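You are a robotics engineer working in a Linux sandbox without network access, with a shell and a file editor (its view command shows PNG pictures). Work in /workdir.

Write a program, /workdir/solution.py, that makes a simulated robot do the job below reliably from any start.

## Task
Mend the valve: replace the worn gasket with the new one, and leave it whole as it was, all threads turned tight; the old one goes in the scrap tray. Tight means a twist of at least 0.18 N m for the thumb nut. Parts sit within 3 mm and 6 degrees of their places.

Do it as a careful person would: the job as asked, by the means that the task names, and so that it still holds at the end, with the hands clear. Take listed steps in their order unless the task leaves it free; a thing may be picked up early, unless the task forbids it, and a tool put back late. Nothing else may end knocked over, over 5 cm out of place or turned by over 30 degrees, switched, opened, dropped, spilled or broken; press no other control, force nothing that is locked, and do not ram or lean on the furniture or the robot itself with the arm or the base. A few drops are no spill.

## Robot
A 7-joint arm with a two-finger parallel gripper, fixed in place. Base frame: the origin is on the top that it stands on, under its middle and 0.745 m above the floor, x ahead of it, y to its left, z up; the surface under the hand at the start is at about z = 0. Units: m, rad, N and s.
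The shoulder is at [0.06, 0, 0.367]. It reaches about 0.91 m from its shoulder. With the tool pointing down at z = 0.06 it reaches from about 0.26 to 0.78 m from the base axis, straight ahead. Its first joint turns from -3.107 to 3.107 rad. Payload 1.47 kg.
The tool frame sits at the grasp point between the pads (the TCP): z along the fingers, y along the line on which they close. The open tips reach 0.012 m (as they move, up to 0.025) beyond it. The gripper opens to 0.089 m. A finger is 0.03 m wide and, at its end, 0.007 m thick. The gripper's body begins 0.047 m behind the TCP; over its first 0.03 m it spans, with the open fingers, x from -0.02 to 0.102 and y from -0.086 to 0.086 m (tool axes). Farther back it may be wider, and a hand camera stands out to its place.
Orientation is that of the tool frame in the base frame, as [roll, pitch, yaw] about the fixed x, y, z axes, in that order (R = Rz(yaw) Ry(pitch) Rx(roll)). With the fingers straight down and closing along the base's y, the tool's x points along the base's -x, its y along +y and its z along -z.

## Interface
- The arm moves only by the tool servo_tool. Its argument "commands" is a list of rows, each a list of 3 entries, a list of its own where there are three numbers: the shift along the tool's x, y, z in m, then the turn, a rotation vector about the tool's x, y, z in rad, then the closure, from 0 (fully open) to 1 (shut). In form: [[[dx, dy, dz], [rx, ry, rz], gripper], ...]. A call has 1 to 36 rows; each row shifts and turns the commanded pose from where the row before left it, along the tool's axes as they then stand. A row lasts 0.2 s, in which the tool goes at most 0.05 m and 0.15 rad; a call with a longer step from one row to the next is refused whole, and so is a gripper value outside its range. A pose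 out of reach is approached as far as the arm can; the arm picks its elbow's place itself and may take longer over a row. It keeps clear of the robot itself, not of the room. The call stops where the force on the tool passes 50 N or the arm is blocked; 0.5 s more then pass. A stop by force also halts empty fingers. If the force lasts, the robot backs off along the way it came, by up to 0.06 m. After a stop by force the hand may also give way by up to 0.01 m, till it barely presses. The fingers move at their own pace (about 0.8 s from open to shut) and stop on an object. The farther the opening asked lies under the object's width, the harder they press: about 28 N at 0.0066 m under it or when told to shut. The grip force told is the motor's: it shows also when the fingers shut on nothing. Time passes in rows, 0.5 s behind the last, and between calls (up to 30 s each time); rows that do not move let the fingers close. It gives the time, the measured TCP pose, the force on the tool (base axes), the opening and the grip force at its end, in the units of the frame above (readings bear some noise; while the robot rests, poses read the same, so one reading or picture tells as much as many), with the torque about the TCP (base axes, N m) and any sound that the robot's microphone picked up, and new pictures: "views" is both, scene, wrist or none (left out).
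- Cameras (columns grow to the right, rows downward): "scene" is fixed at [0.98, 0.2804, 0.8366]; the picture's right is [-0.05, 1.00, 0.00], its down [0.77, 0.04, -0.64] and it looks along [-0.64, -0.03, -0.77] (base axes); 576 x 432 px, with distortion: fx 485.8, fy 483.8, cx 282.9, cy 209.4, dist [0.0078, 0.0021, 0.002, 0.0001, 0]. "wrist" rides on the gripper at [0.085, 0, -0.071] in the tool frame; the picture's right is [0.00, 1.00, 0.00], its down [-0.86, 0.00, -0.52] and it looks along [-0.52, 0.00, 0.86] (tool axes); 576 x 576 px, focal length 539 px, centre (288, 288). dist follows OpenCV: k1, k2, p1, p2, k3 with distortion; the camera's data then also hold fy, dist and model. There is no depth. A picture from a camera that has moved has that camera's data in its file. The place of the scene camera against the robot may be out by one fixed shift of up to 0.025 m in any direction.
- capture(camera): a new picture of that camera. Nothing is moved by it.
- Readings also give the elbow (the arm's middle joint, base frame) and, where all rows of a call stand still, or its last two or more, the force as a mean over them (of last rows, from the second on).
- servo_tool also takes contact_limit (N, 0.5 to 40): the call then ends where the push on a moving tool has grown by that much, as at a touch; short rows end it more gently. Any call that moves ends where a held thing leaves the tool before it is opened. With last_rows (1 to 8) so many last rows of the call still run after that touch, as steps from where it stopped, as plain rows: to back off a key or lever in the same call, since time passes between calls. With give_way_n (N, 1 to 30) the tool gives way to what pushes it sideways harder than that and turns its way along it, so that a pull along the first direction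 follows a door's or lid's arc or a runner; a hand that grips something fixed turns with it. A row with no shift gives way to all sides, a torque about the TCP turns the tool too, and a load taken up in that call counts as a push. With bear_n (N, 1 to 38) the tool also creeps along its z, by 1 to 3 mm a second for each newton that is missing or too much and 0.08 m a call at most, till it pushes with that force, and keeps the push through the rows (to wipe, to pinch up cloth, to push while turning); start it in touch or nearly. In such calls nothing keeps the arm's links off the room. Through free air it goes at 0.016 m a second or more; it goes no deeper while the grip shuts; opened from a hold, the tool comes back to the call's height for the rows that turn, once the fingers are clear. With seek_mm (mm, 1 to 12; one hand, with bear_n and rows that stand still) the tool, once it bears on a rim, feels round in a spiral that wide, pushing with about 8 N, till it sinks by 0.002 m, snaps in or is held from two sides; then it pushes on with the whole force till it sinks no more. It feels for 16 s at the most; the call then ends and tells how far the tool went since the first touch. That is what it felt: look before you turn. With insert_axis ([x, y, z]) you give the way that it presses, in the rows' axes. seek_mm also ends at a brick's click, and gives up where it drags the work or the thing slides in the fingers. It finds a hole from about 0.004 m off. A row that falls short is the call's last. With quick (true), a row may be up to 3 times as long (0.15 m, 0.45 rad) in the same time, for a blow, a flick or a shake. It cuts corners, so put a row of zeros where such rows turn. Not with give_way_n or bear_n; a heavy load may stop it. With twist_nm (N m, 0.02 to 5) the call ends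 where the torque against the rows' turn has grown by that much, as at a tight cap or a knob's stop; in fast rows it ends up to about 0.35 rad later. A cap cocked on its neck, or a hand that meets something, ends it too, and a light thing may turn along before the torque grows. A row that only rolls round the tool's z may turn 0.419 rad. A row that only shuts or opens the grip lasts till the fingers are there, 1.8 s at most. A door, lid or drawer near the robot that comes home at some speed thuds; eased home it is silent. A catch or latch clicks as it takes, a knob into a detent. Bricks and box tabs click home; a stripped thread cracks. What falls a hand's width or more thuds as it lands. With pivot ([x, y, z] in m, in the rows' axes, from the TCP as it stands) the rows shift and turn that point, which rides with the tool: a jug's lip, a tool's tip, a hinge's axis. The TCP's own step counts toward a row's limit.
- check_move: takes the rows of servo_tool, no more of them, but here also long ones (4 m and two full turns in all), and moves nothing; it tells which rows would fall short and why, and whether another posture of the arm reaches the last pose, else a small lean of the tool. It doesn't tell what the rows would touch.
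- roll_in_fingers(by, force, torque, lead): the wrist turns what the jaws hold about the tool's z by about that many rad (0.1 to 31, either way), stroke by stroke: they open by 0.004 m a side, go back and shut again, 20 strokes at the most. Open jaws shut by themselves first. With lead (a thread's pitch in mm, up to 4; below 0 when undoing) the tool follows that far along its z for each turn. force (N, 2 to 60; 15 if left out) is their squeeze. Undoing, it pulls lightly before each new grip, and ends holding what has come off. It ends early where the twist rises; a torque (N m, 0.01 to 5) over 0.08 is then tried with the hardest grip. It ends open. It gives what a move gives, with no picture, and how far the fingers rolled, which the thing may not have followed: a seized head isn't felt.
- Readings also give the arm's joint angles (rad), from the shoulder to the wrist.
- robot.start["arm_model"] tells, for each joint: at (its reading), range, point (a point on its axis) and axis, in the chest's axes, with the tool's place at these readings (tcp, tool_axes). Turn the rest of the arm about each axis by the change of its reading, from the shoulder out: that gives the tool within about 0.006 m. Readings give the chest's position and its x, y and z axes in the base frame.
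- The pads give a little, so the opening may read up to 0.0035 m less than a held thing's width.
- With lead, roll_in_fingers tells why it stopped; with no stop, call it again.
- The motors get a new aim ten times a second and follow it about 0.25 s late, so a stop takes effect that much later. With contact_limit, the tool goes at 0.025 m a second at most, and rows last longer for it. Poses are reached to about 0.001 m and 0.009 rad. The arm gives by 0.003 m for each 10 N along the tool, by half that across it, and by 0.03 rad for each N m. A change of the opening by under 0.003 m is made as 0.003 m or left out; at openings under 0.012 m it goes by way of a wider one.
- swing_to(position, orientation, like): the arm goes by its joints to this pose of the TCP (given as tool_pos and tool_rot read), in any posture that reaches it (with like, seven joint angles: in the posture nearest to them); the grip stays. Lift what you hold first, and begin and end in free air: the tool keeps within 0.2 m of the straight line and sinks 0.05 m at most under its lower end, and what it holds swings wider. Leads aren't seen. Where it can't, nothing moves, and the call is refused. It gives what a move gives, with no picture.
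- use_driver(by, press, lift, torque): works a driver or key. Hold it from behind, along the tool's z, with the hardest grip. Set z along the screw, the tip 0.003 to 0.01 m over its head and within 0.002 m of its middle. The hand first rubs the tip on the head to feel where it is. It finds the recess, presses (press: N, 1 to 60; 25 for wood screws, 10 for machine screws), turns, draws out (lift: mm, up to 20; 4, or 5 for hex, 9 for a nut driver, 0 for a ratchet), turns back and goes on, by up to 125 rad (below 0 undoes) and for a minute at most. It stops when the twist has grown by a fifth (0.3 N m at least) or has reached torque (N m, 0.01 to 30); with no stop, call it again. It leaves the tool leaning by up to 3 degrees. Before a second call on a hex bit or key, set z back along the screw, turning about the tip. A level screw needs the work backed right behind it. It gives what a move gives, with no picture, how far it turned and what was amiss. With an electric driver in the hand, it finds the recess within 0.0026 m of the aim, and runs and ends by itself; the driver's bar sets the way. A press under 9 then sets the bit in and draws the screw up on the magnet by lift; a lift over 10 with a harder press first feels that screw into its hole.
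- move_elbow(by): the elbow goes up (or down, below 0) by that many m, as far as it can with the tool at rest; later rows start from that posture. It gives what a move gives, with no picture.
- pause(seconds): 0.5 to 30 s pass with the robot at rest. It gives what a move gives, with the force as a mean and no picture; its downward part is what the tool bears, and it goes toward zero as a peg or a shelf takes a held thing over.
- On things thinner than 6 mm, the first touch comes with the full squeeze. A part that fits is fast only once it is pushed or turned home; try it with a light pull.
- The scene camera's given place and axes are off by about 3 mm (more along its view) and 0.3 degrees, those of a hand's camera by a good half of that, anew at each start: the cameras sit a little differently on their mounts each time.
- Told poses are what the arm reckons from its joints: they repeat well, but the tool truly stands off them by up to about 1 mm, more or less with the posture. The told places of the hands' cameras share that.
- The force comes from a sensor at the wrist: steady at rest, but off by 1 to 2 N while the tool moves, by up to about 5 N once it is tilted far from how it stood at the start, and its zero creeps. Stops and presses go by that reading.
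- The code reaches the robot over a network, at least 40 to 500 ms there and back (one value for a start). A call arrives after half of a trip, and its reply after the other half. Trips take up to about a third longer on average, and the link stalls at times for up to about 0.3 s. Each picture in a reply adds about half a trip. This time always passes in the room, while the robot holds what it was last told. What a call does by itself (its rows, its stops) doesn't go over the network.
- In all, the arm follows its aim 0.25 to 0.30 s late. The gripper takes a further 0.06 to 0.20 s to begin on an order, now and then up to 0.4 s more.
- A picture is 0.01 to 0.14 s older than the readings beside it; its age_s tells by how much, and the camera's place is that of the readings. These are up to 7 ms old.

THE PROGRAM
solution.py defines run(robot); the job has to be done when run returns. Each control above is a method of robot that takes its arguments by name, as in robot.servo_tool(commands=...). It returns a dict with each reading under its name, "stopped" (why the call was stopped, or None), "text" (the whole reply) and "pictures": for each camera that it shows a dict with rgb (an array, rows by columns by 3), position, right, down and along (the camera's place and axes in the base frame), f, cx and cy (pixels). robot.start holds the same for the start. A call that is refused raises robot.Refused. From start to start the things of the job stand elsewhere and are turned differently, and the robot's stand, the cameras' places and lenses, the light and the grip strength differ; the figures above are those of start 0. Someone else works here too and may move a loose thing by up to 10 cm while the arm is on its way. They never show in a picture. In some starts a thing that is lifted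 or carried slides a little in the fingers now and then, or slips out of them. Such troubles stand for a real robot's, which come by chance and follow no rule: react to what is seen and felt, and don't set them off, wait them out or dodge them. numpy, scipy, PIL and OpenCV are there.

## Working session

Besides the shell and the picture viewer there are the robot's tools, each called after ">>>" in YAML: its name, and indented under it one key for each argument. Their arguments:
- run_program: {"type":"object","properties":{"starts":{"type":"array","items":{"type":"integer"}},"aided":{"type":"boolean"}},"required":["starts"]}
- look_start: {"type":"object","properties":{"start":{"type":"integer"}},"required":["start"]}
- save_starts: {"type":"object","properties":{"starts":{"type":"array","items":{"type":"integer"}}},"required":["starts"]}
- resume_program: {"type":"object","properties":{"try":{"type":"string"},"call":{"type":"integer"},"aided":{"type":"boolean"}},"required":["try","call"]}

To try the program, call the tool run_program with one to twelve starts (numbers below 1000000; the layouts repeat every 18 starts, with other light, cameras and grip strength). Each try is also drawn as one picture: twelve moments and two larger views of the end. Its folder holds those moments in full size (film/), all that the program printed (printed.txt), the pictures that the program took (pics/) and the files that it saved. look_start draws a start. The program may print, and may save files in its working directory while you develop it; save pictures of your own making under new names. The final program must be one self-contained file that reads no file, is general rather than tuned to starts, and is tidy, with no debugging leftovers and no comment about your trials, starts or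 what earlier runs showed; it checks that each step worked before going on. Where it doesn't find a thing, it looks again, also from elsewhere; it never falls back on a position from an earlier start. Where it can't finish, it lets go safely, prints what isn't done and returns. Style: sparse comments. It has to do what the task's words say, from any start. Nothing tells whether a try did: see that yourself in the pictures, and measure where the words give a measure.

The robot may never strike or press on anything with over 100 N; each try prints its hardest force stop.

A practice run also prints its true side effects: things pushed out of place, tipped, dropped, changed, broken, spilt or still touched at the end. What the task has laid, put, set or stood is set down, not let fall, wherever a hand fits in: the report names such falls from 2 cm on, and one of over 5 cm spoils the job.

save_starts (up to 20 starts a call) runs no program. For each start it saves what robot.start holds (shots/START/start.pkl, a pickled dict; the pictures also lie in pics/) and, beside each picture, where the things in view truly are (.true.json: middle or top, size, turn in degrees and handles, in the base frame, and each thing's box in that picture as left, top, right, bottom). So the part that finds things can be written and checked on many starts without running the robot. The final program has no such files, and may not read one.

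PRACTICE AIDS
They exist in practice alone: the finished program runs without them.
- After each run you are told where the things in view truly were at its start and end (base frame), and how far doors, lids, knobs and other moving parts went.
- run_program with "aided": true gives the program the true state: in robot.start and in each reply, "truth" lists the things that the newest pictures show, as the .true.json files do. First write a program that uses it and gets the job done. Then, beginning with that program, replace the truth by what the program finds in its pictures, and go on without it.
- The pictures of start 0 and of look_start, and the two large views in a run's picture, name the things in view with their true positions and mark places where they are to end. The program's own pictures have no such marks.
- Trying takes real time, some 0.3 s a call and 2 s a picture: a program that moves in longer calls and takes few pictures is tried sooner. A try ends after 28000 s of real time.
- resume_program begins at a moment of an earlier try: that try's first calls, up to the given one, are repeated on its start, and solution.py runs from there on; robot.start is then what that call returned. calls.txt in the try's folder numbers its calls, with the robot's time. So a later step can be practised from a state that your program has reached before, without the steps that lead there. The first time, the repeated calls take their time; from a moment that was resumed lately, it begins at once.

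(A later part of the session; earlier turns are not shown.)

```bash
cd /workdir && cat viz.py mont.py lib.py; ls shots/0 shots/0/pics; cat shots/0/pics/*scene*.true.json; cat shots/0/pics/000_wrist.json
```

```text
import json, glob, numpy as np, cv2
from PIL import Image
def load(f):
    c = json.load(open(f.replace('.png', '.json')))
    for k in ['position', 'right', 'down', 'along']: c[k] = np.array(c[k])
    c['rgb'] = np.array(Image.open(f).convert('RGB'))
    return c
def pics(run, cam='wrist'): return sorted(glob.glob(glob.glob(f'/workdir/runs/{run:03d}_*')[0] + f'/pics/*_{cam}.png'))
def proj(c, P):
    d = np.asarray(P) - c['position']
    z = d @ c['along']
    return np.stack([c['cx'] + c['f'] * (d @ c['right']) / z, c['cy'] + c.get('fy', c['f']) * (d @ c['down']) / z], -1)
def ortho(c, ctr, half, res):
    n = int(round(half / res)); a = np.arange(-n, n + 1) * res
    X, Y = np.meshgrid(ctr[0] + a, ctr[1] - a)
    uv = proj(c, np.stack([X, Y, np.full_like(X, ctr[2])], -1)).astype(np.float32)
    return cv2.remap(c['rgb'], uv[..., 0], uv[..., 1], cv2.INTER_CUBIC)
def gam(im, g=0.6): return (255 * (im / 255.0) ** g).astype(np.uint8)
def grid(im, res, step=0.01):
    im = im.copy(); n = im.shape[0] // 2; s = step / res
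    for k in range(-int(n / s), int(n / s) + 1):
        for j in range(-int(n / s), int(n / s) + 1):
            cv2.circle(im, (int(round(n + k * s)), int(round(n + j * s))), 1, (0, 255, 0), -1)
    return im
def save(ims, cols=None, f='/workdir/pics/m.png'):
    cols = cols or len(ims); h = max(i.shape[0] for i in ims); w = max(i.shape[1] for i in ims)
    out = np.zeros((h * ((len(ims) + cols - 1) // cols), w * cols, 3), np.uint8)
    for k, i in enumerate(ims):
        if i.ndim == 2: i = np.dstack([i] * 3)
        out[k // cols * h:k // cols * h + i.shape[0], k % cols * w:k % cols * w + i.shape[1]] = i
    Image.fromarray(out).save(f)
import sys
from PIL import Image
out=sys.argv[1]; cols=int(sys.argv[2]); sc=float(sys.argv[3]); fs=sys.argv[4:]
ims=[Image.open(f).convert('RGB') for f in fs]
w=max(i.width for i in ims); h=max(i.height for i in ims)
W,H=int(w*sc),int(h*sc)
im=Image.new('RGB',(W*cols,H*((len(ims)+cols-1)//cols)))
for k,i in enumerate(ims): im.paste(i.resize((int(i.width*sc),int(i.height*sc)),Image.LANCZOS),((k%cols)*W,(k//cols)*H))
im.save(out)
import numpy as np
from scipy.spatial.transform import Rotation as Rot
Z = np.array([0, 0, 1.0])
def wrap(a): return (a + np.pi) % (2 * np.pi) - np.pi
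def rot(rpy): return Rot.from_euler('xyz', rpy).as_matrix()
def down(yaw, tilt=0.0):
    c, s = np.cos(yaw), np.sin(yaw)
    return np.array([[c, s, 0], [s, -c, 0], [0, 0, -1.0]]) @ Rot.from_rotvec([0, tilt, 0]).as_matrix()
def heading(R): return np.arctan2(R[0, 1], -R[1, 1])
def polar(r, a): return np.array([r * np.cos(a), r * np.sin(a), 0])
def clos(w): return float(np.clip(1 - w / 0.0888, 0, 1))

class Arm:
    def __init__(self, robot):
        self.r = robot
        self.last = robot.start
        self.g = 1.0 if self.last['grip_force'] > 10 else clos(self.last['gripper_width'])
    @property
    def p(self): return np.array(self.last['tool_pos'], float)
    @property
    def R(self): return rot(self.last['tool_rot'])
    @property
    def q(self): return self.last['joint angles']
    def rows(self, p, R, g, step=0.045):
        p0, R0 = self.p, self.R
        y0, y1 = heading(R0), heading(R)
        az0, az1 = np.arctan2(p0[1], p0[0]), np.arctan2(p[1], p[0])
        dy = wrap(y1 - y0)
        q7 = self.q[6] + wrap(az1 - az0) - dy
        if abs(q7) > np.pi: dy += 2 * np.pi * np.sign(q7)
        l0 = Rot.from_matrix(down(y0).T @ R0).as_rotvec(); l1 = Rot.from_matrix(down(y1).T @ R).as_rotvec()
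        n = int(max(1, np.ceil(np.linalg.norm(p - p0) / step), np.ceil((abs(dy) + np.linalg.norm(l1 - l0)) / 0.145)))
        rows, Rk = [], R0
        for k in range(1, n + 1):
            Rn = down(y0 + dy * k / n) @ Rot.from_rotvec(l0 + (l1 - l0) * k / n).as_matrix()
            rows.append([list(Rk.T @ (p - p0) / n), list(Rot.from_matrix(Rk.T @ Rn).as_rotvec()), g])
            Rk = Rn
        return rows
    def go(self, p, R=None, g=None, step=0.045, **kw):
        if g is not None: self.g = g
        R = self.R if R is None else R
        rows = self.rows(np.array(p, float), R, self.g, step)
        while rows:
            self.last = self.r.servo_tool(commands=rows[:36], **kw)
            rows = rows[36:]
            if self.last['stopped']: break
        return self.last

CAM = np.array([0.085, 0, -0.071])
ALONG = np.array([-0.517, 0, 0.856])
def view(tgt, yaw, d, tilt=0.0):
    R = down(yaw, tilt)
    return np.array(tgt) - R @ (CAM + ALONG * d), R
def brief(o, tag=''):
    extra = [l for l in o['text'].split('\n') if not l.startswith(('time_s', 'tool_', 'force:', 'wrist_t', 'gripper_w', 'grip_f', 'joint a', 'elbow', 'chest', 'joints allow', 'truth'))]
    print(tag, o['time_s'], o['tool_pos'], o['tool_rot'], 'F', o['force'], 'T', o['wrist_torque'], 'w', o['gripper_width'], o['grip_force'], 'q7', o['joint angles'][6], ' | '.join(extra)[:70])
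def grip(A, g, **kw):
    A.g = g
    A.last = A.r.servo_tool(commands=[[[0, 0, 0], [0, 0, 0], g]], **kw)
    return A.last
def truth(A, only='', cam='wrist'):
    o = A.r.capture(camera=cam)
    for t in o['truth']:
        if 'centre' in t and only and any(k in t['name'] for k in only.split(',')): print('   ', t['name'], t['centre'], t['size'], t['yaw'], t['tilt'], t['foot_top_z'])
    return o
def swing(A, p, R):
    az = np.arctan2(p[1], p[0])
    A.last = A.r.swing_to(position=list(p), orientation=list(Rot.from_matrix(R).as_euler('xyz')), like=[az, 0, 0, 1.9, 0, 1.2, wrap(az - heading(R))])
    return A.last
def spin(A, by, lead=0.001, g=None, rate=0.41, **kw):
    if g is not None: A.g = g
    n = int(np.ceil(abs(by) / rate))
    A.last = A.r.servo_tool(commands=[[[0, 0, lead * by / n / 6.283], [0, 0, by / n], A.g]] * n, **kw)
    return A.last
def thing(A, name, cam='wrist'):
    return [t for t in A.r.capture(camera=cam)['truth'] if t['name'] == name]
def fine(A, p, R, n=4):
    for k in range(n):
        A.go(p, R)
        if np.linalg.norm(A.p - p) < 0.0004: break
shots/0:
pics
start.pkl

shots/0/pics:
000_scene.json
000_scene.png
000_scene.true.json
000_wrist.json
000_wrist.png
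000_wrist.true.json
{"time_s": 0.0, "things": [{"name": "new gasket", "centre": [0.493, 0.31, 0.005], "size": [0.1, 0.095, 0.009], "yaw": -9.0, "tilt": 0, "foot_top_z": [0.0, 0.009], "box": [289, 276, 341, 325]}, {"name": "valve rotor", "centre": [0.329, 0.308, 0.106], "size": [0.1, 0.1, 0.085], "yaw": 45.0, "tilt": 0, "foot_top_z": [0.063, 0.148]}, {"name": "valve lid", "centre": [0.319, 0.317, 0.1], "size": [0.156, 0.15, 0.04], "yaw": 45.0, "tilt": 0, "foot_top_z": [0.08, 0.12], "box": [274, 186, 348, 244]}, {"name": "thumb nut", "centre": [0.275, 0.361, 0.095], "size": [0.026, 0.026, 0.019], "yaw": 45.0, "tilt": 0, "foot_top_z": [0.086, 0.105], "box": [336, 178, 349, 191]}, {"name": "thumb nut", "centre": [0.309, 0.234, 0.096], "size": [0.026, 0.026, 0.019], "yaw": 45.0, "tilt": 0, "foot_top_z": [0.086, 0.105], "box": [273, 188, 286, 201]}, {"name": "thumb nut", "centre": [0.402, 0.327, 0.096], "size": [0.026, 0.026, 0.019], "yaw": 45.0, "tilt": 0, "foot_top_z": [0.086, 0.105], "box": [319, 226, 333, 241]}, {"name": "valve handle", "centre": [0.329, 0.308, 0.145], "size": [0.084, 0.03, 0.035], "yaw": 45.0, "tilt": 0, "foot_top_z": [0.128, 0.163], "box": [299, 168, 337, 200]}, {"name": "valve scrap", "top": [0.626, 0.421, 0.004], "size": [0.144, 0.134], "yaw": -52.0}, {"name": "leaflet", "centre": [0.194, 0.542, 0.133], "size": [0.42, 0.193, 0.265], "yaw": 30.0, "tilt": 0, "foot_top_z": [0.0, 0.265], "box": [334, 37, 553, 276]}]}{"position": [0.0515, 0.4336, 0.4238], "right": [0.0041, 1.0, 0.0025], "down": [0.856, -0.0048, 0.5169], "along": [0.5169, -0.0, -0.856], "f": 539.4, "cx": 288.0, "cy": 288.0, "age_s": 0.022}
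```

>>> run_program:
  starts: [0,1,2,3,4,5,6,7,8,9,10,11]

```text
start 0: the program ran to its end; ended at 13 s after 8 calls; force stops 0; side effects: none; picture: runs/017_start0/film.png
truly, at the start (base frame, m): new gasket middle [0.493, 0.31, 0.005], turned -9.0 degrees; valve rotor middle [0.329, 0.308, 0.106], turned 45.0 degrees; valve lid middle [0.319, 0.317, 0.1], turned 45.0 degrees; thumb nut middle [0.275, 0.361, 0.095], turned 45.0 degrees; thumb nut middle [0.309, 0.234, 0.096], turned 45.0 degrees; thumb nut middle [0.402, 0.327, 0.096], turned 45.0 degrees; valve handle middle [0.329, 0.308, 0.145], turned 45.0 degrees; valve scrap top [0.626, 0.421, 0.004], turned -52.0 degrees; leaflet middle [0.194, 0.542, 0.133], turned 30.0 degrees
truly, at the end (base frame, m): new gasket middle [0.493, 0.31, 0.005], turned -9.0 degrees; valve lid middle [0.319, 0.317, 0.1], turned 45.0 degrees; thumb nut middle [0.275, 0.361, 0.095], turned 45.0 degrees; thumb nut middle [0.309, 0.234, 0.096], turned 45.0 degrees; thumb nut middle [0.402, 0.327, 0.096], turned 45.0 degrees; valve handle middle [0.329, 0.308, 0.145], turned 45.0 degrees; valve scrap top [0.626, 0.421, 0.004], turned -52.0 degrees; leaflet middle [0.194, 0.542, 0.133], turned 30.0 degrees
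0.84834886 [0.34680729 0.31791239 0.        ] 0.7679448708775048
True [0.574, -0.241, 0.175, 2.253, 0.052, 1.127, 2.241] 5.3
True [0.656, -0.047, 0.115, 2.056, 0.01, 1.134, 0.721] 7.9
True [0.73, -0.047, 0.169, 2.056, 0.003, 1.133, -0.733] 10.4
True [1.052, -0.237, -0.133, 2.253, -0.035, 1.127, -2.262] 13.0

start 1: the program ran to its end; ended at 15 s after 8 calls; force stops 0; side effects: none; picture: runs/017_start1/film.png
truly, at the start (base frame, m): new gasket middle [0.381, 0.471, 0.005], turned -51.0 degrees; valve lid middle [0.213, 0.353, 0.1], turned 45.0 degrees; thumb nut middle [0.169, 0.397, 0.095], turned 45.0 degrees; thumb nut middle [0.203, 0.269, 0.096], turned 45.0 degrees; thumb nut middle [0.296, 0.363, 0.096], turned 45.0 degrees; valve handle middle [0.223, 0.343, 0.145], turned 45.0 degrees; valve scrap top [0.435, 0.647, 0.004], turned 45.0 degrees
truly, at the end (base frame, m): new gasket middle [0.381, 0.471, 0.005], turned -51.0 degrees; valve lid middle [0.213, 0.353, 0.1], turned 45.0 degrees; thumb nut middle [0.169, 0.397, 0.095], turned 45.0 degrees; thumb nut middle [0.203, 0.269, 0.096], turned 45.0 degrees; thumb nut middle [0.296, 0.363, 0.096], turned 45.0 degrees; valve handle middle [0.223, 0.343, 0.145], turned 45.0 degrees; valve scrap top [0.435, 0.647, 0.004], turned 45.0 degrees; leaflet middle [-0.058, 0.443, 0.133], turned 43.0 degrees
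0.7851011 [0.25258225 0.36084705 0.        ] 0.7679448708775048
True [0.637, -0.323, 0.335, 2.313, 0.117, 1.138, 2.183] 5.9
True [0.916, -0.115, 0.096, 2.129, 0.012, 1.124, 0.714] 9.0
True [1.021, -0.113, 0.119, 2.128, 0.016, 1.126, -0.74] 12.0
True [1.539, -0.326, -0.349, 2.314, -0.122, 1.136, -2.189] 15.0

start 2: the program ran to its end; ended at 14 s after 8 calls; force stops 0; side effects: none; picture: runs/017_start2/film.png
truly, at the start (base frame, m): new gasket middle [0.266, 0.534, 0.005], turned 135.0 degrees; valve rotor middle [0.223, 0.343, 0.106], turned 45.0 degrees; valve lid middle [0.213, 0.353, 0.1], turned 45.0 degrees; thumb nut middle [0.169, 0.397, 0.095], turned 45.0 degrees; thumb nut middle [0.203, 0.269, 0.096], turned 45.0 degrees; thumb nut middle [0.296, 0.363, 0.096], turned 45.0 degrees; valve handle middle [0.223, 0.343, 0.145], turned 45.0 degrees; valve scrap top [0.435, 0.647, 0.004], turned 45.0 degrees
truly, at the end (base frame, m): new gasket middle [0.266, 0.534, 0.005], turned 135.0 degrees; valve rotor middle [0.223, 0.343, 0.106], turned 45.0 degrees; valve lid middle [0.213, 0.353, 0.1], turned 45.0 degrees; thumb nut middle [0.169, 0.397, 0.095], turned 45.0 degrees; thumb nut middle [0.203, 0.269, 0.096], turned 45.0 degrees; thumb nut middle [0.296, 0.363, 0.096], turned 45.0 degrees; valve handle middle [0.223, 0.343, 0.145], turned 45.0 degrees; valve scrap top [0.435, 0.647, 0.004], turned 45.0 degrees; leaflet middle [-0.054, 0.562, 0.133], turned 51.0 degrees
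0.92788297 [0.24358234 0.34828435 0.        ] 0.8377580409572782
True [0.668, -0.374, 0.304, 2.358, 0.119, 1.145, 2.18] 6.0
True [0.974, -0.161, 0.042, 2.176, 0.007, 1.126, 0.716] 8.6
True [1.107, -0.164, 0.045, 2.182, 0.005, 1.122, -0.726] 11.2
True [1.37, -0.365, -0.188, 2.361, -0.072, 1.138, -2.22] 13.8

start 3: the program ran to its end; ended at 14 s after 8 calls; force stops 0; side effects: none; picture: runs/017_start3/film.png
truly, at the start (base frame, m): new gasket middle [0.386, 0.32, 0.005], turned -60.0 degrees; valve lid middle [0.213, 0.282, 0.1], turned 45.0 degrees; thumb nut middle [0.169, 0.326, 0.095], turned 45.0 degrees; thumb nut middle [0.203, 0.199, 0.096], turned 45.0 degrees; thumb nut middle [0.296, 0.292, 0.096], turned 45.0 degrees; valve handle middle [0.223, 0.272, 0.145], turned 45.0 degrees; valve scrap top [0.435, 0.576, 0.004], turned 45.0 degrees; leaflet middle [-0.02, 0.464, 0.133], turned 31.0 degrees
truly, at the end (base frame, m): new gasket middle [0.386, 0.32, 0.005], turned -60.0 degrees; valve lid middle [0.213, 0.282, 0.1], turned 45.0 degrees; thumb nut middle [0.169, 0.326, 0.095], turned 45.0 degrees; thumb nut middle [0.203, 0.199, 0.096], turned 45.0 degrees; thumb nut middle [0.296, 0.292, 0.096], turned 45.0 degrees; valve handle middle [0.223, 0.272, 0.145], turned 45.0 degrees; valve scrap top [0.435, 0.576, 0.004], turned 45.0 degrees; leaflet middle [-0.02, 0.464, 0.133], turned 31.0 degrees
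0.8069224 [0.21974723 0.24266676 0.        ] 0.8377580409572782
True [0.833, -0.754, 0.04, 2.634, 0.03, 1.26, 2.225] 5.5
True [0.552, -0.553, 0.297, 2.489, 0.169, 1.19, 0.541] 8.5
True [1.494, -0.564, -0.353, 2.485, -0.201, 1.199, -0.515] 10.9
True [1.096, -0.756, 0.002, 2.634, 0.0, 1.262, -2.251] 13.9

start 4: the program ran to its end; ended at 13 s after 8 calls; force stops 0; side effects: none; picture: runs/017_start4/film.png
truly, at the start (base frame, m): new gasket middle [0.459, 0.361, 0.005], turned 85.0 degrees; valve lid middle [0.248, 0.317, 0.1], turned 45.0 degrees; thumb nut middle [0.204, 0.361, 0.095], turned 45.0 degrees; thumb nut middle [0.238, 0.234, 0.096], turned 45.0 degrees; thumb nut middle [0.332, 0.327, 0.096], turned 45.0 degrees; valve handle middle [0.258, 0.308, 0.145], turned 45.0 degrees; valve scrap top [0.47, 0.612, 0.004], turned 45.0 degrees
truly, at the end (base frame, m): new gasket middle [0.459, 0.361, 0.005], turned 85.0 degrees; valve lid middle [0.248, 0.317, 0.1], turned 45.0 degrees; thumb nut middle [0.204, 0.361, 0.095], turned 45.0 degrees; thumb nut middle [0.238, 0.234, 0.096], turned 45.0 degrees; thumb nut middle [0.332, 0.327, 0.096], turned 45.0 degrees; valve handle middle [0.258, 0.308, 0.145], turned 45.0 degrees; valve scrap top [0.47, 0.612, 0.004], turned 45.0 degrees; leaflet middle [0.109, 0.6, 0.133], turned 48.0 degrees
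0.6218354 [0.23453639 0.30652368 0.        ] 0.7679448708775048
True [0.44, -0.567, 0.447, 2.471, 0.255, 1.203, 2.037] 5.7
True [0.939, -0.302, 0.033, 2.313, 0.017, 1.131, 0.703] 8.1
True [1.164, -0.304, -0.031, 2.314, -0.01, 1.127, -0.703] 10.7
True [1.424, -0.52, -0.246, 2.473, -0.129, 1.182, -2.152] 13.2

start 5: the program ran to its end; ended at 8 s after 8 calls; force stops 0; side effects: none; picture: runs/017_start5/film.png
truly, at the start (base frame, m): new gasket middle [0.383, -0.334, 0.005], turned 57.0 degrees; valve lid middle [0.247, -0.178, 0.1], turned -45.0 degrees; thumb nut middle [0.291, -0.134, 0.095], turned -45.0 degrees; thumb nut middle [0.164, -0.168, 0.096], turned -45.0 degrees; thumb nut middle [0.257, -0.261, 0.096], turned -45.0 degrees; valve handle middle [0.237, -0.187, 0.145], turned -45.0 degrees; valve scrap top [0.541, -0.399, 0.004], turned -45.0 degrees
truly, at the end (base frame, m): new gasket middle [0.383, -0.334, 0.005], turned 57.0 degrees; valve lid middle [0.247, -0.178, 0.1], turned -45.0 degrees; thumb nut middle [0.291, -0.134, 0.095], turned -45.0 degrees; thumb nut middle [0.164, -0.168, 0.096], turned -45.0 degrees; thumb nut middle [0.257, -0.261, 0.096], turned -45.0 degrees; valve handle middle [0.237, -0.187, 0.145], turned -45.0 degrees; valve scrap top [0.541, -0.399, 0.004], turned -45.0 degrees; leaflet middle [0.426, 0.045, 0.133], turned -54.0 degrees
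0.89914525 [ 0.24456115 -0.20483237  0.        ] -0.8377580409572788
False [-1.566, -0.213, 0.07, 2.117, 0.016, 1.237, 1.639] 0.0
True [-1.264, -0.616, 0.284, 2.531, 0.169, 1.211, 0.538] 3.1
True [-0.333, -0.623, -0.346, 2.524, -0.215, 1.222, -0.499] 6.0
False [-0.333, -0.623, -0.346, 2.524, -0.215, 1.222, -0.499] 6.0

start 6: the program ran to its end; ended at 15 s after 8 calls; force stops 0; side effects: none; picture: runs/017_start6/film.png
truly, at the start (base frame, m): new gasket middle [0.204, 0.383, 0.005], turned 159.0 degrees; valve lid middle [0.284, 0.282, 0.1], turned 45.0 degrees; thumb nut middle [0.24, 0.326, 0.095], turned 45.0 degrees; thumb nut middle [0.274, 0.199, 0.096], turned 45.0 degrees; thumb nut middle [0.367, 0.292, 0.096], turned 45.0 degrees; valve handle middle [0.293, 0.272, 0.145], turned 45.0 degrees; valve scrap top [0.506, 0.576, 0.004], turned 45.0 degrees
truly, at the end (base frame, m): new gasket middle [0.204, 0.383, 0.005], turned 159.0 degrees; valve lid middle [0.284, 0.282, 0.1], turned 45.0 degrees; thumb nut middle [0.24, 0.326, 0.095], turned 45.0 degrees; thumb nut middle [0.274, 0.199, 0.096], turned 45.0 degrees; thumb nut middle [0.367, 0.292, 0.096], turned 45.0 degrees; valve handle middle [0.293, 0.272, 0.145], turned 45.0 degrees; valve scrap top [0.506, 0.576, 0.004], turned 45.0 degrees; leaflet middle [0.02, 0.486, 0.133], turned 52.0 degrees
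0.9185391 [0.28573644 0.26121134 0.        ] 0.7679448708775048
True [0.354, -0.574, 0.354, 2.492, 0.202, 1.201, 2.08] 6.0
True [0.642, -0.33, 0.126, 2.334, 0.049, 1.138, 0.67] 8.9
True [1.051, -0.33, -0.103, 2.334, -0.04, 1.136, -0.679] 11.8
True [1.316, -0.567, -0.316, 2.496, -0.182, 1.194, -2.105] 14.7

start 7: the program ran to its end; ended at 15 s after 8 calls; force stops 0; side effects: none; picture: runs/017_start7/film.png
truly, at the start (base frame, m): new gasket middle [0.383, 0.368, 0.005], turned 11.0 degrees; valve rotor middle [0.223, 0.272, 0.106], turned 45.0 degrees; valve lid middle [0.213, 0.282, 0.1], turned 45.0 degrees; thumb nut middle [0.169, 0.326, 0.095], turned 45.0 degrees; thumb nut middle [0.203, 0.199, 0.096], turned 45.0 degrees; thumb nut middle [0.296, 0.292, 0.096], turned 45.0 degrees; valve handle middle [0.223, 0.272, 0.145], turned 45.0 degrees; valve scrap top [0.435, 0.576, 0.004], turned 45.0 degrees
truly, at the end (base frame, m): new gasket middle [0.383, 0.368, 0.005], turned 11.0 degrees; valve rotor middle [0.223, 0.272, 0.106], turned 45.0 degrees; valve lid middle [0.213, 0.282, 0.1], turned 45.0 degrees; thumb nut middle [0.169, 0.326, 0.095], turned 45.0 degrees; thumb nut middle [0.203, 0.199, 0.096], turned 45.0 degrees; thumb nut middle [0.296, 0.292, 0.096], turned 45.0 degrees; valve handle middle [0.223, 0.272, 0.145], turned 45.0 degrees; valve scrap top [0.435, 0.576, 0.004], turned 45.0 degrees; leaflet middle [0.055, 0.551, 0.133], turned 64.0 degrees
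0.96496165 [0.22669838 0.28468726 0.        ] 0.8377580409572782
True [0.639, -0.618, 0.26, 2.534, 0.159, 1.211, 2.117] 6.0
True [0.873, -0.384, 0.08, 2.382, 0.033, 1.143, 0.677] 8.9
True [1.145, -0.38, -0.023, 2.377, -0.007, 1.148, -0.705] 11.9
True [1.408, -0.611, -0.232, 2.534, -0.14, 1.208, -2.131] 14.8

start 8: the program ran to its end; ended at 15 s after 8 calls; force stops 0; side effects: none; picture: runs/017_start8/film.png
truly, at the start (base frame, m): new gasket middle [0.463, -0.026, 0.005], turned 171.0 degrees; valve lid middle [0.3, 0.099, 0.1], turned 0.0 degrees; thumb nut middle [0.3, 0.161, 0.095], turned 0.0 degrees; thumb nut middle [0.234, 0.047, 0.096], turned 0.0 degrees; thumb nut middle [0.366, 0.047, 0.096], turned 0.0 degrees; valve handle middle [0.3, 0.085, 0.145], turned 0.0 degrees; valve scrap top [0.665, 0.15, 0.004], turned 0.0 degrees; leaflet middle [0.421, 0.4, 0.133], turned -14.0 degrees
truly, at the end (base frame, m): new gasket middle [0.463, -0.026, 0.005], turned 171.0 degrees; valve lid middle [0.3, 0.099, 0.1], turned 0.0 degrees; thumb nut middle [0.3, 0.161, 0.095], turned 0.0 degrees; thumb nut middle [0.234, 0.047, 0.096], turned 0.0 degrees; thumb nut middle [0.366, 0.047, 0.096], turned 0.0 degrees; valve handle middle [0.3, 0.085, 0.145], turned 0.0 degrees; valve scrap top [0.665, 0.15, 0.004], turned 0.0 degrees; leaflet middle [0.421, 0.4, 0.133], turned -14.0 degrees
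0.8151517 [0.3001059 0.1004345 0.       ] 0.0
True [0.237, -0.885, 0.028, 2.697, 0.023, 1.328, 2.215] 6.1
True [0.199, -0.642, 0.084, 2.566, 0.052, 1.222, 0.641] 9.2
True [0.7, -0.66, -0.169, 2.571, -0.113, 1.222, -0.579] 11.8
True [0.553, -0.887, -0.03, 2.698, -0.023, 1.328, -2.215] 14.8

start 9: the program ran to its end; ended at 5 s after 8 calls; force stops 0; side effects: none; picture: runs/017_start9/film.png
truly, at the start (base frame, m): new gasket middle [0.364, -0.388, 0.005], turned 171.0 degrees; valve rotor middle [0.272, -0.152, 0.106], turned -45.0 degrees; valve lid middle [0.282, -0.142, 0.1], turned -45.0 degrees; thumb nut middle [0.326, -0.098, 0.095], turned -45.0 degrees; thumb nut middle [0.199, -0.132, 0.096], turned -45.0 degrees; thumb nut middle [0.292, -0.225, 0.096], turned -45.0 degrees; valve handle middle [0.272, -0.152, 0.145], turned -45.0 degrees; valve scrap top [0.576, -0.364, 0.004], turned -45.0 degrees
truly, at the end (base frame, m): new gasket middle [0.364, -0.388, 0.005], turned 171.0 degrees; valve rotor middle [0.272, -0.152, 0.106], turned -45.0 degrees; valve lid middle [0.282, -0.142, 0.1], turned -45.0 degrees; thumb nut middle [0.326, -0.098, 0.095], turned -45.0 degrees; thumb nut middle [0.199, -0.132, 0.096], turned -45.0 degrees; thumb nut middle [0.292, -0.225, 0.096], turned -45.0 degrees; valve handle middle [0.272, -0.152, 0.145], turned -45.0 degrees; valve scrap top [0.576, -0.364, 0.004], turned -45.0 degrees; leaflet middle [0.411, 0.072, 0.133], turned -30.0 degrees
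0.68892586 [ 0.26447214 -0.16731369  0.        ] -0.7679448708775054
False [-1.316, -0.134, 0.037, 1.927, 0.007, 1.349, 1.861] 0.0
True [-0.925, -0.632, 0.119, 2.557, 0.077, 1.215, 0.616] 2.5
True [-0.291, -0.651, -0.248, 2.557, -0.159, 1.225, -0.539] 4.7
False [-0.291, -0.651, -0.248, 2.557, -0.159, 1.225, -0.539] 4.7

start 10: the program ran to its end; ended at 15 s after 8 calls; force stops 0; side effects: none; picture: runs/017_start10/film.png
truly, at the start (base frame, m): new gasket middle [0.493, 0.435, 0.005], turned -135.0 degrees; valve lid middle [0.284, 0.353, 0.1], turned 45.0 degrees; thumb nut middle [0.24, 0.397, 0.095], turned 45.0 degrees; thumb nut middle [0.274, 0.269, 0.096], turned 45.0 degrees; thumb nut middle [0.367, 0.363, 0.096], turned 45.0 degrees; valve handle middle [0.294, 0.343, 0.145], turned 45.0 degrees; valve scrap top [0.506, 0.647, 0.004], turned 45.0 degrees
truly, at the end (base frame, m): new gasket middle [0.493, 0.435, 0.005], turned -135.0 degrees; valve lid middle [0.284, 0.353, 0.1], turned 45.0 degrees; thumb nut middle [0.24, 0.397, 0.095], turned 45.0 degrees; thumb nut middle [0.274, 0.269, 0.096], turned 45.0 degrees; thumb nut middle [0.367, 0.363, 0.096], turned 45.0 degrees; valve handle middle [0.294, 0.343, 0.145], turned 45.0 degrees; valve scrap top [0.506, 0.647, 0.004], turned 45.0 degrees; leaflet middle [0.139, 0.608, 0.133], turned 46.0 degrees
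0.7616328 [0.28116511 0.3644978  0.        ] 0.7679448708775048
True [0.75, -0.246, 0.19, 2.257, 0.049, 1.129, 2.246] 6.1
True [0.831, -0.052, 0.129, 2.059, 0.01, 1.138, 0.719] 9.1
True [0.902, -0.056, 0.182, 2.065, 0.014, 1.129, -0.74] 12.0
True [1.302, -0.248, -0.19, 2.258, -0.054, 1.126, -2.243] 14.9

start 11: the program ran to its end; ended at 10 s after 8 calls; force stops 0; side effects: none; picture: runs/017_start11/film.png
truly, at the start (base frame, m): new gasket middle [0.699, -0.102, 0.005], turned 40.0 degrees; valve rotor middle [0.5, -0.115, 0.106], turned 0.0 degrees; valve lid middle [0.5, -0.101, 0.1], turned 0.0 degrees; thumb nut middle [0.5, -0.039, 0.095], turned 0.0 degrees; thumb nut middle [0.434, -0.153, 0.096], turned 0.0 degrees; thumb nut middle [0.566, -0.153, 0.096], turned 0.0 degrees; valve handle middle [0.5, -0.115, 0.145], turned 0.0 degrees; valve scrap top [0.865, -0.05, 0.004], turned 0.0 degrees; leaflet middle [0.399, 0.108, 0.133], turned -2.0 degrees
truly, at the end (base frame, m): new gasket middle [0.699, -0.102, 0.005], turned 40.0 degrees; valve rotor middle [0.5, -0.115, 0.106], turned 0.0 degrees; valve lid middle [0.5, -0.101, 0.1], turned 0.0 degrees; thumb nut middle [0.5, -0.039, 0.095], turned 0.0 degrees; thumb nut middle [0.434, -0.153, 0.096], turned 0.0 degrees; thumb nut middle [0.566, -0.153, 0.096], turned 0.0 degrees; valve handle middle [0.5, -0.115, 0.145], turned 0.0 degrees; valve scrap top [0.865, -0.05, 0.004], turned 0.0 degrees; leaflet middle [0.399, 0.108, 0.133], turned -2.0 degrees
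0.89972395 [ 0.47207709 -0.10939886  0.        ] -0.06981317007977353
True [-0.463, -0.243, 0.126, 2.255, 0.03, 1.131, 2.26] 1.4
True [-0.346, -0.054, 0.023, 2.065, 0.002, 1.131, 0.724] 4.2
True [-0.237, -0.056, 0.04, 2.068, 0.0, 1.126, -0.728] 7.0
True [-0.012, -0.251, -0.162, 2.264, -0.045, 1.122, -2.246] 9.8
```

```bash
cd /workdir && ls runs/017_start5/pics && cat runs/017_start5/calls.txt && python mont.py pics/m.png 4 0.7 runs/017_start0/pics/*wrist.png runs/017_start6/pics/*wrist.png runs/017_start8/pics/*wrist.png; ls runs/017_start0/pics/
```

```text
000_scene.json
000_scene.png
000_wrist.json
000_wrist.png
002_wrist.json
002_wrist.png
004_wrist.json
004_wrist.png
007_wrist.json
007_wrist.png
009_wrist.json
009_wrist.png
1 0.6 s capture
2 3.1 s swing_to
3 3.5 s capture
4 6.0 s swing_to
5 6.3 s capture
6 7.3 s capture
000_scene.json
000_scene.png
000_wrist.json
000_wrist.png
003_wrist.json
003_wrist.png
005_wrist.json
005_wrist.png
008_wrist.json
008_wrist.png
010_wrist.json
010_wrist.png
```

View /workdir/pics/m.png

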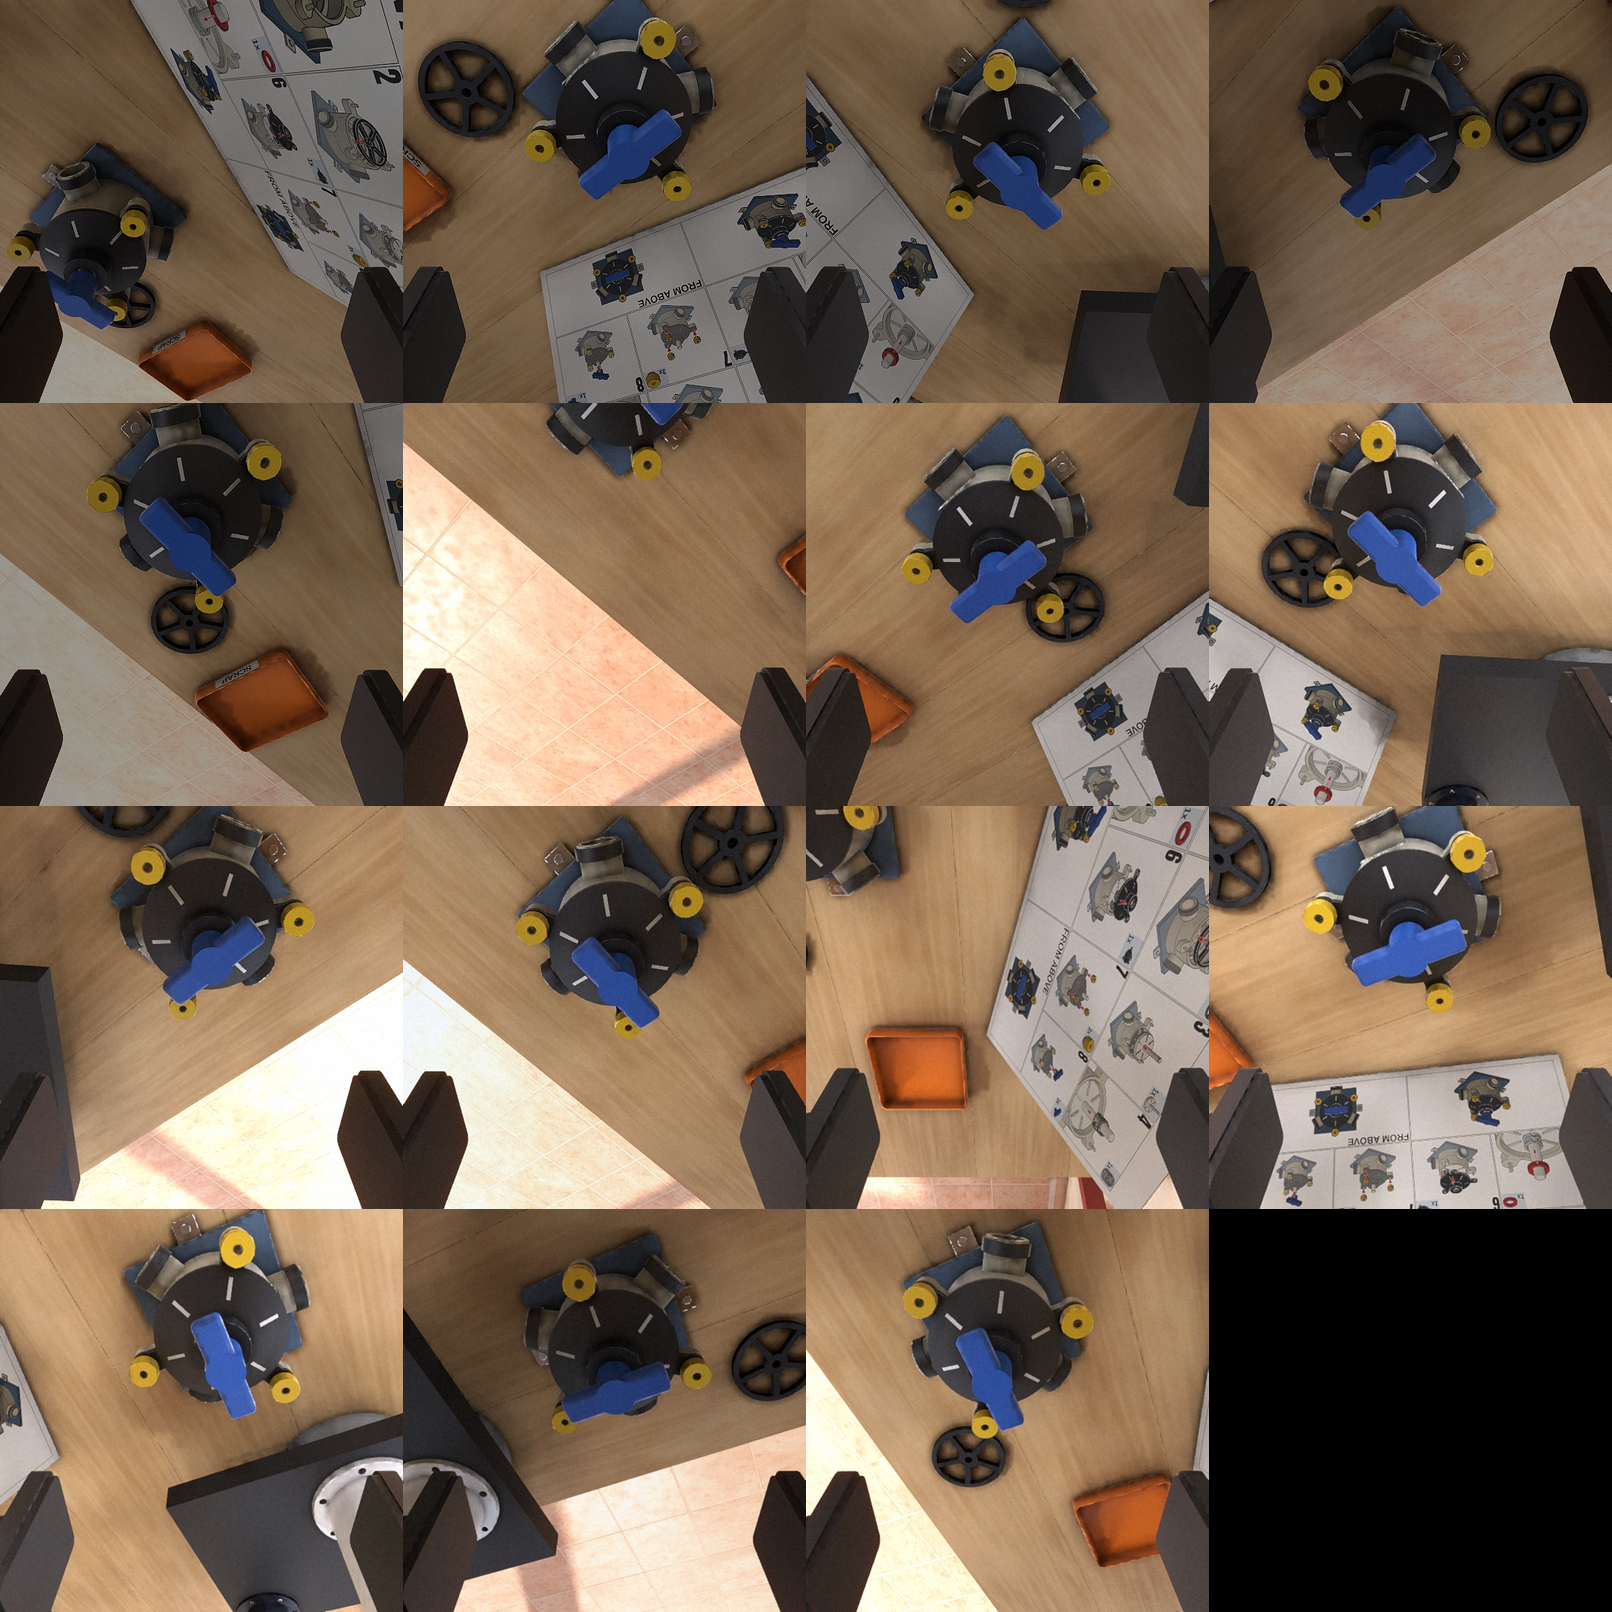

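```bash
cd /workdir && for r in 004 005 006 007 008 009 010 011 012 013 014 015 016; do echo $r $(ls runs/${r}_*/pics/*wrist.png | xargs -n1 basename | tr '\n' ' ' | sed 's/_wrist.png//g'); done; python mont.py pics/m.png 4 0.7 $(ls runs/008_*/pics/*wrist.png | tail -12)
```

```text
004 000 002 005 007 011 015 017
005 000 005 007 009 021 029 031 033 036
006 000 015 027 029 037 049 051 059 070 072 080
007 016 074 135 191 200
008 202 204 206 211 214 220 222 224 229 232 238 242 244
009 245 287 289 291 297 300
010 305 310
011 312 315 324 328 330 333 347 349 352 364 367 369 372
012 313 315 317 325 331 334 337 352 354 358 366 368 374 376 379 382
013 313 315 317 326 329 331 334 348 350 353 362 364 368 370 372 375 390 392 396 403 409 440
014 441 443 446 449 452 455 458 461 464 467 470 473 477 480 483 486 489 505 507 509 512 514 516 518 523
015 525 568 570 572 574 576 578 580 593
016 526 531 533 535 537 548
```

View /workdir/pics/m.png

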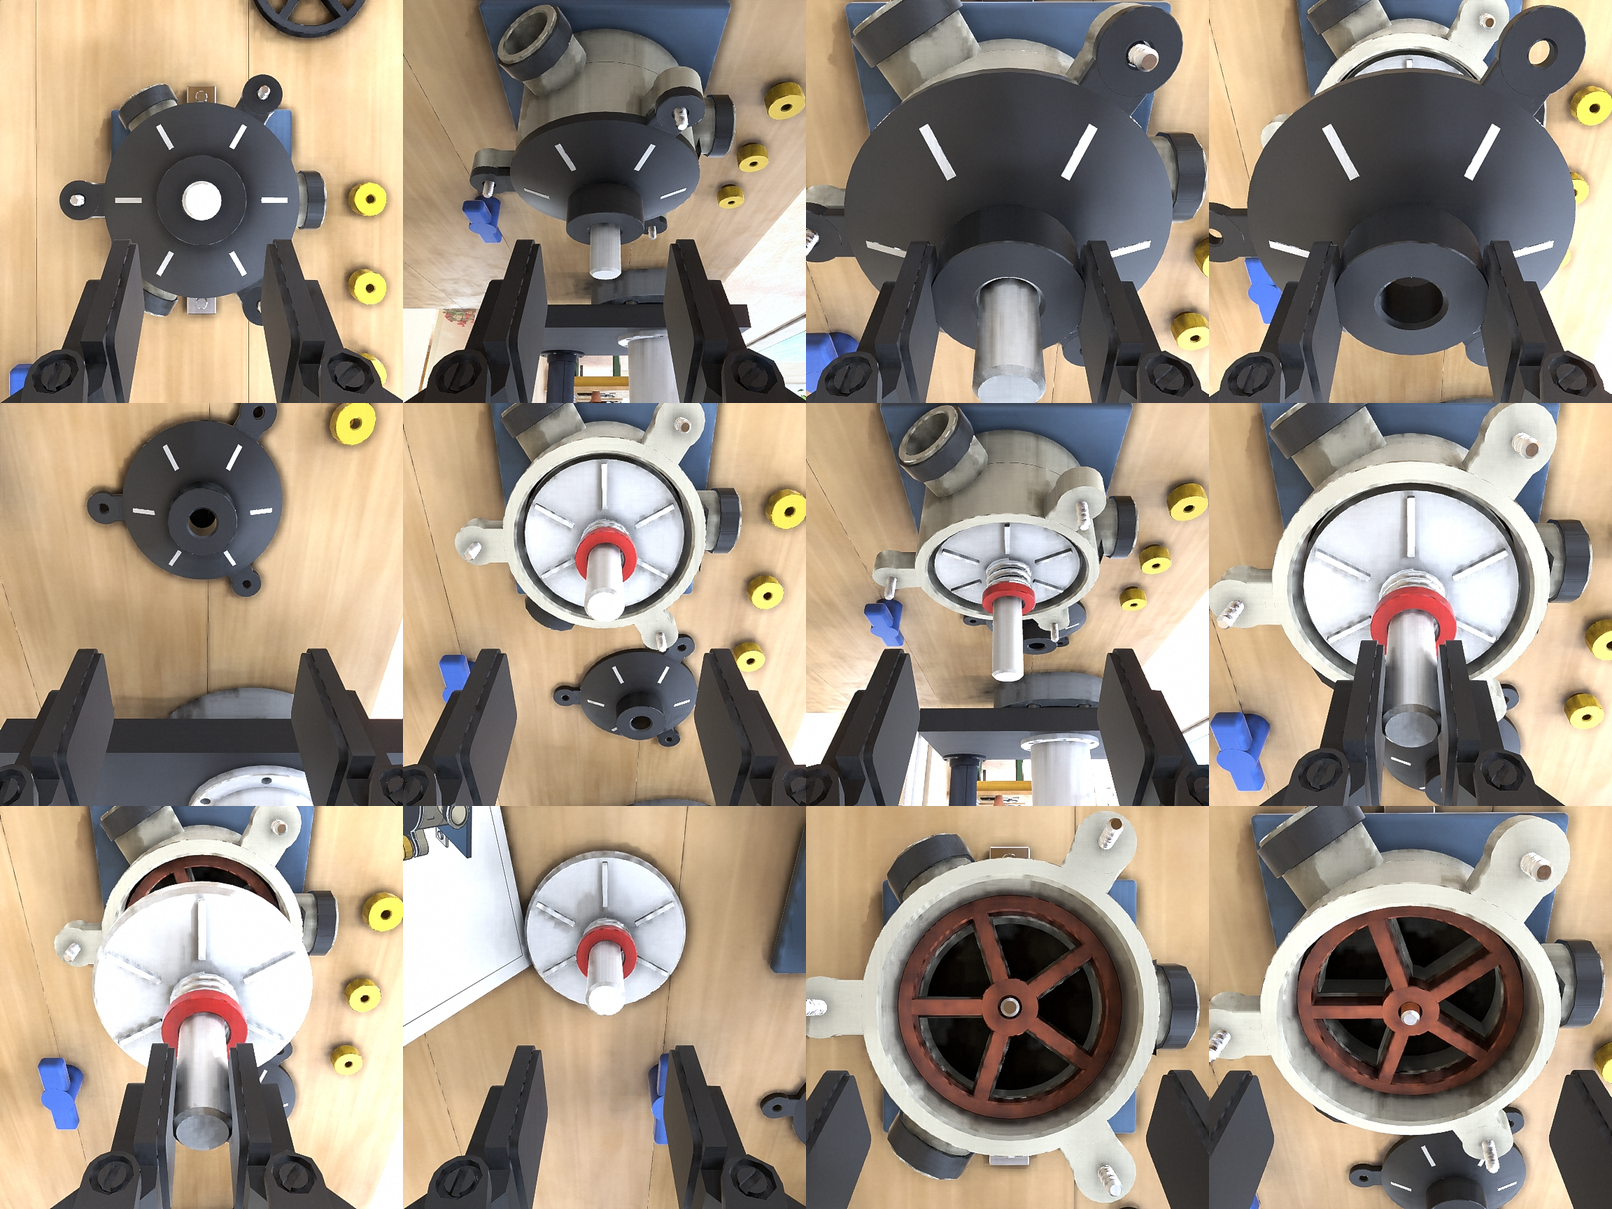

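```bash
cd /workdir && python mont.py pics/m.png 4 0.7 runs/005_*/pics/{007,009,029,031}_wrist.png runs/006_*/pics/{015,059,070,080}_wrist.png runs/009_*/pics/{287,289,291}_wrist.png runs/010_*/pics/310_wrist.png
```

```text
(no output)
```

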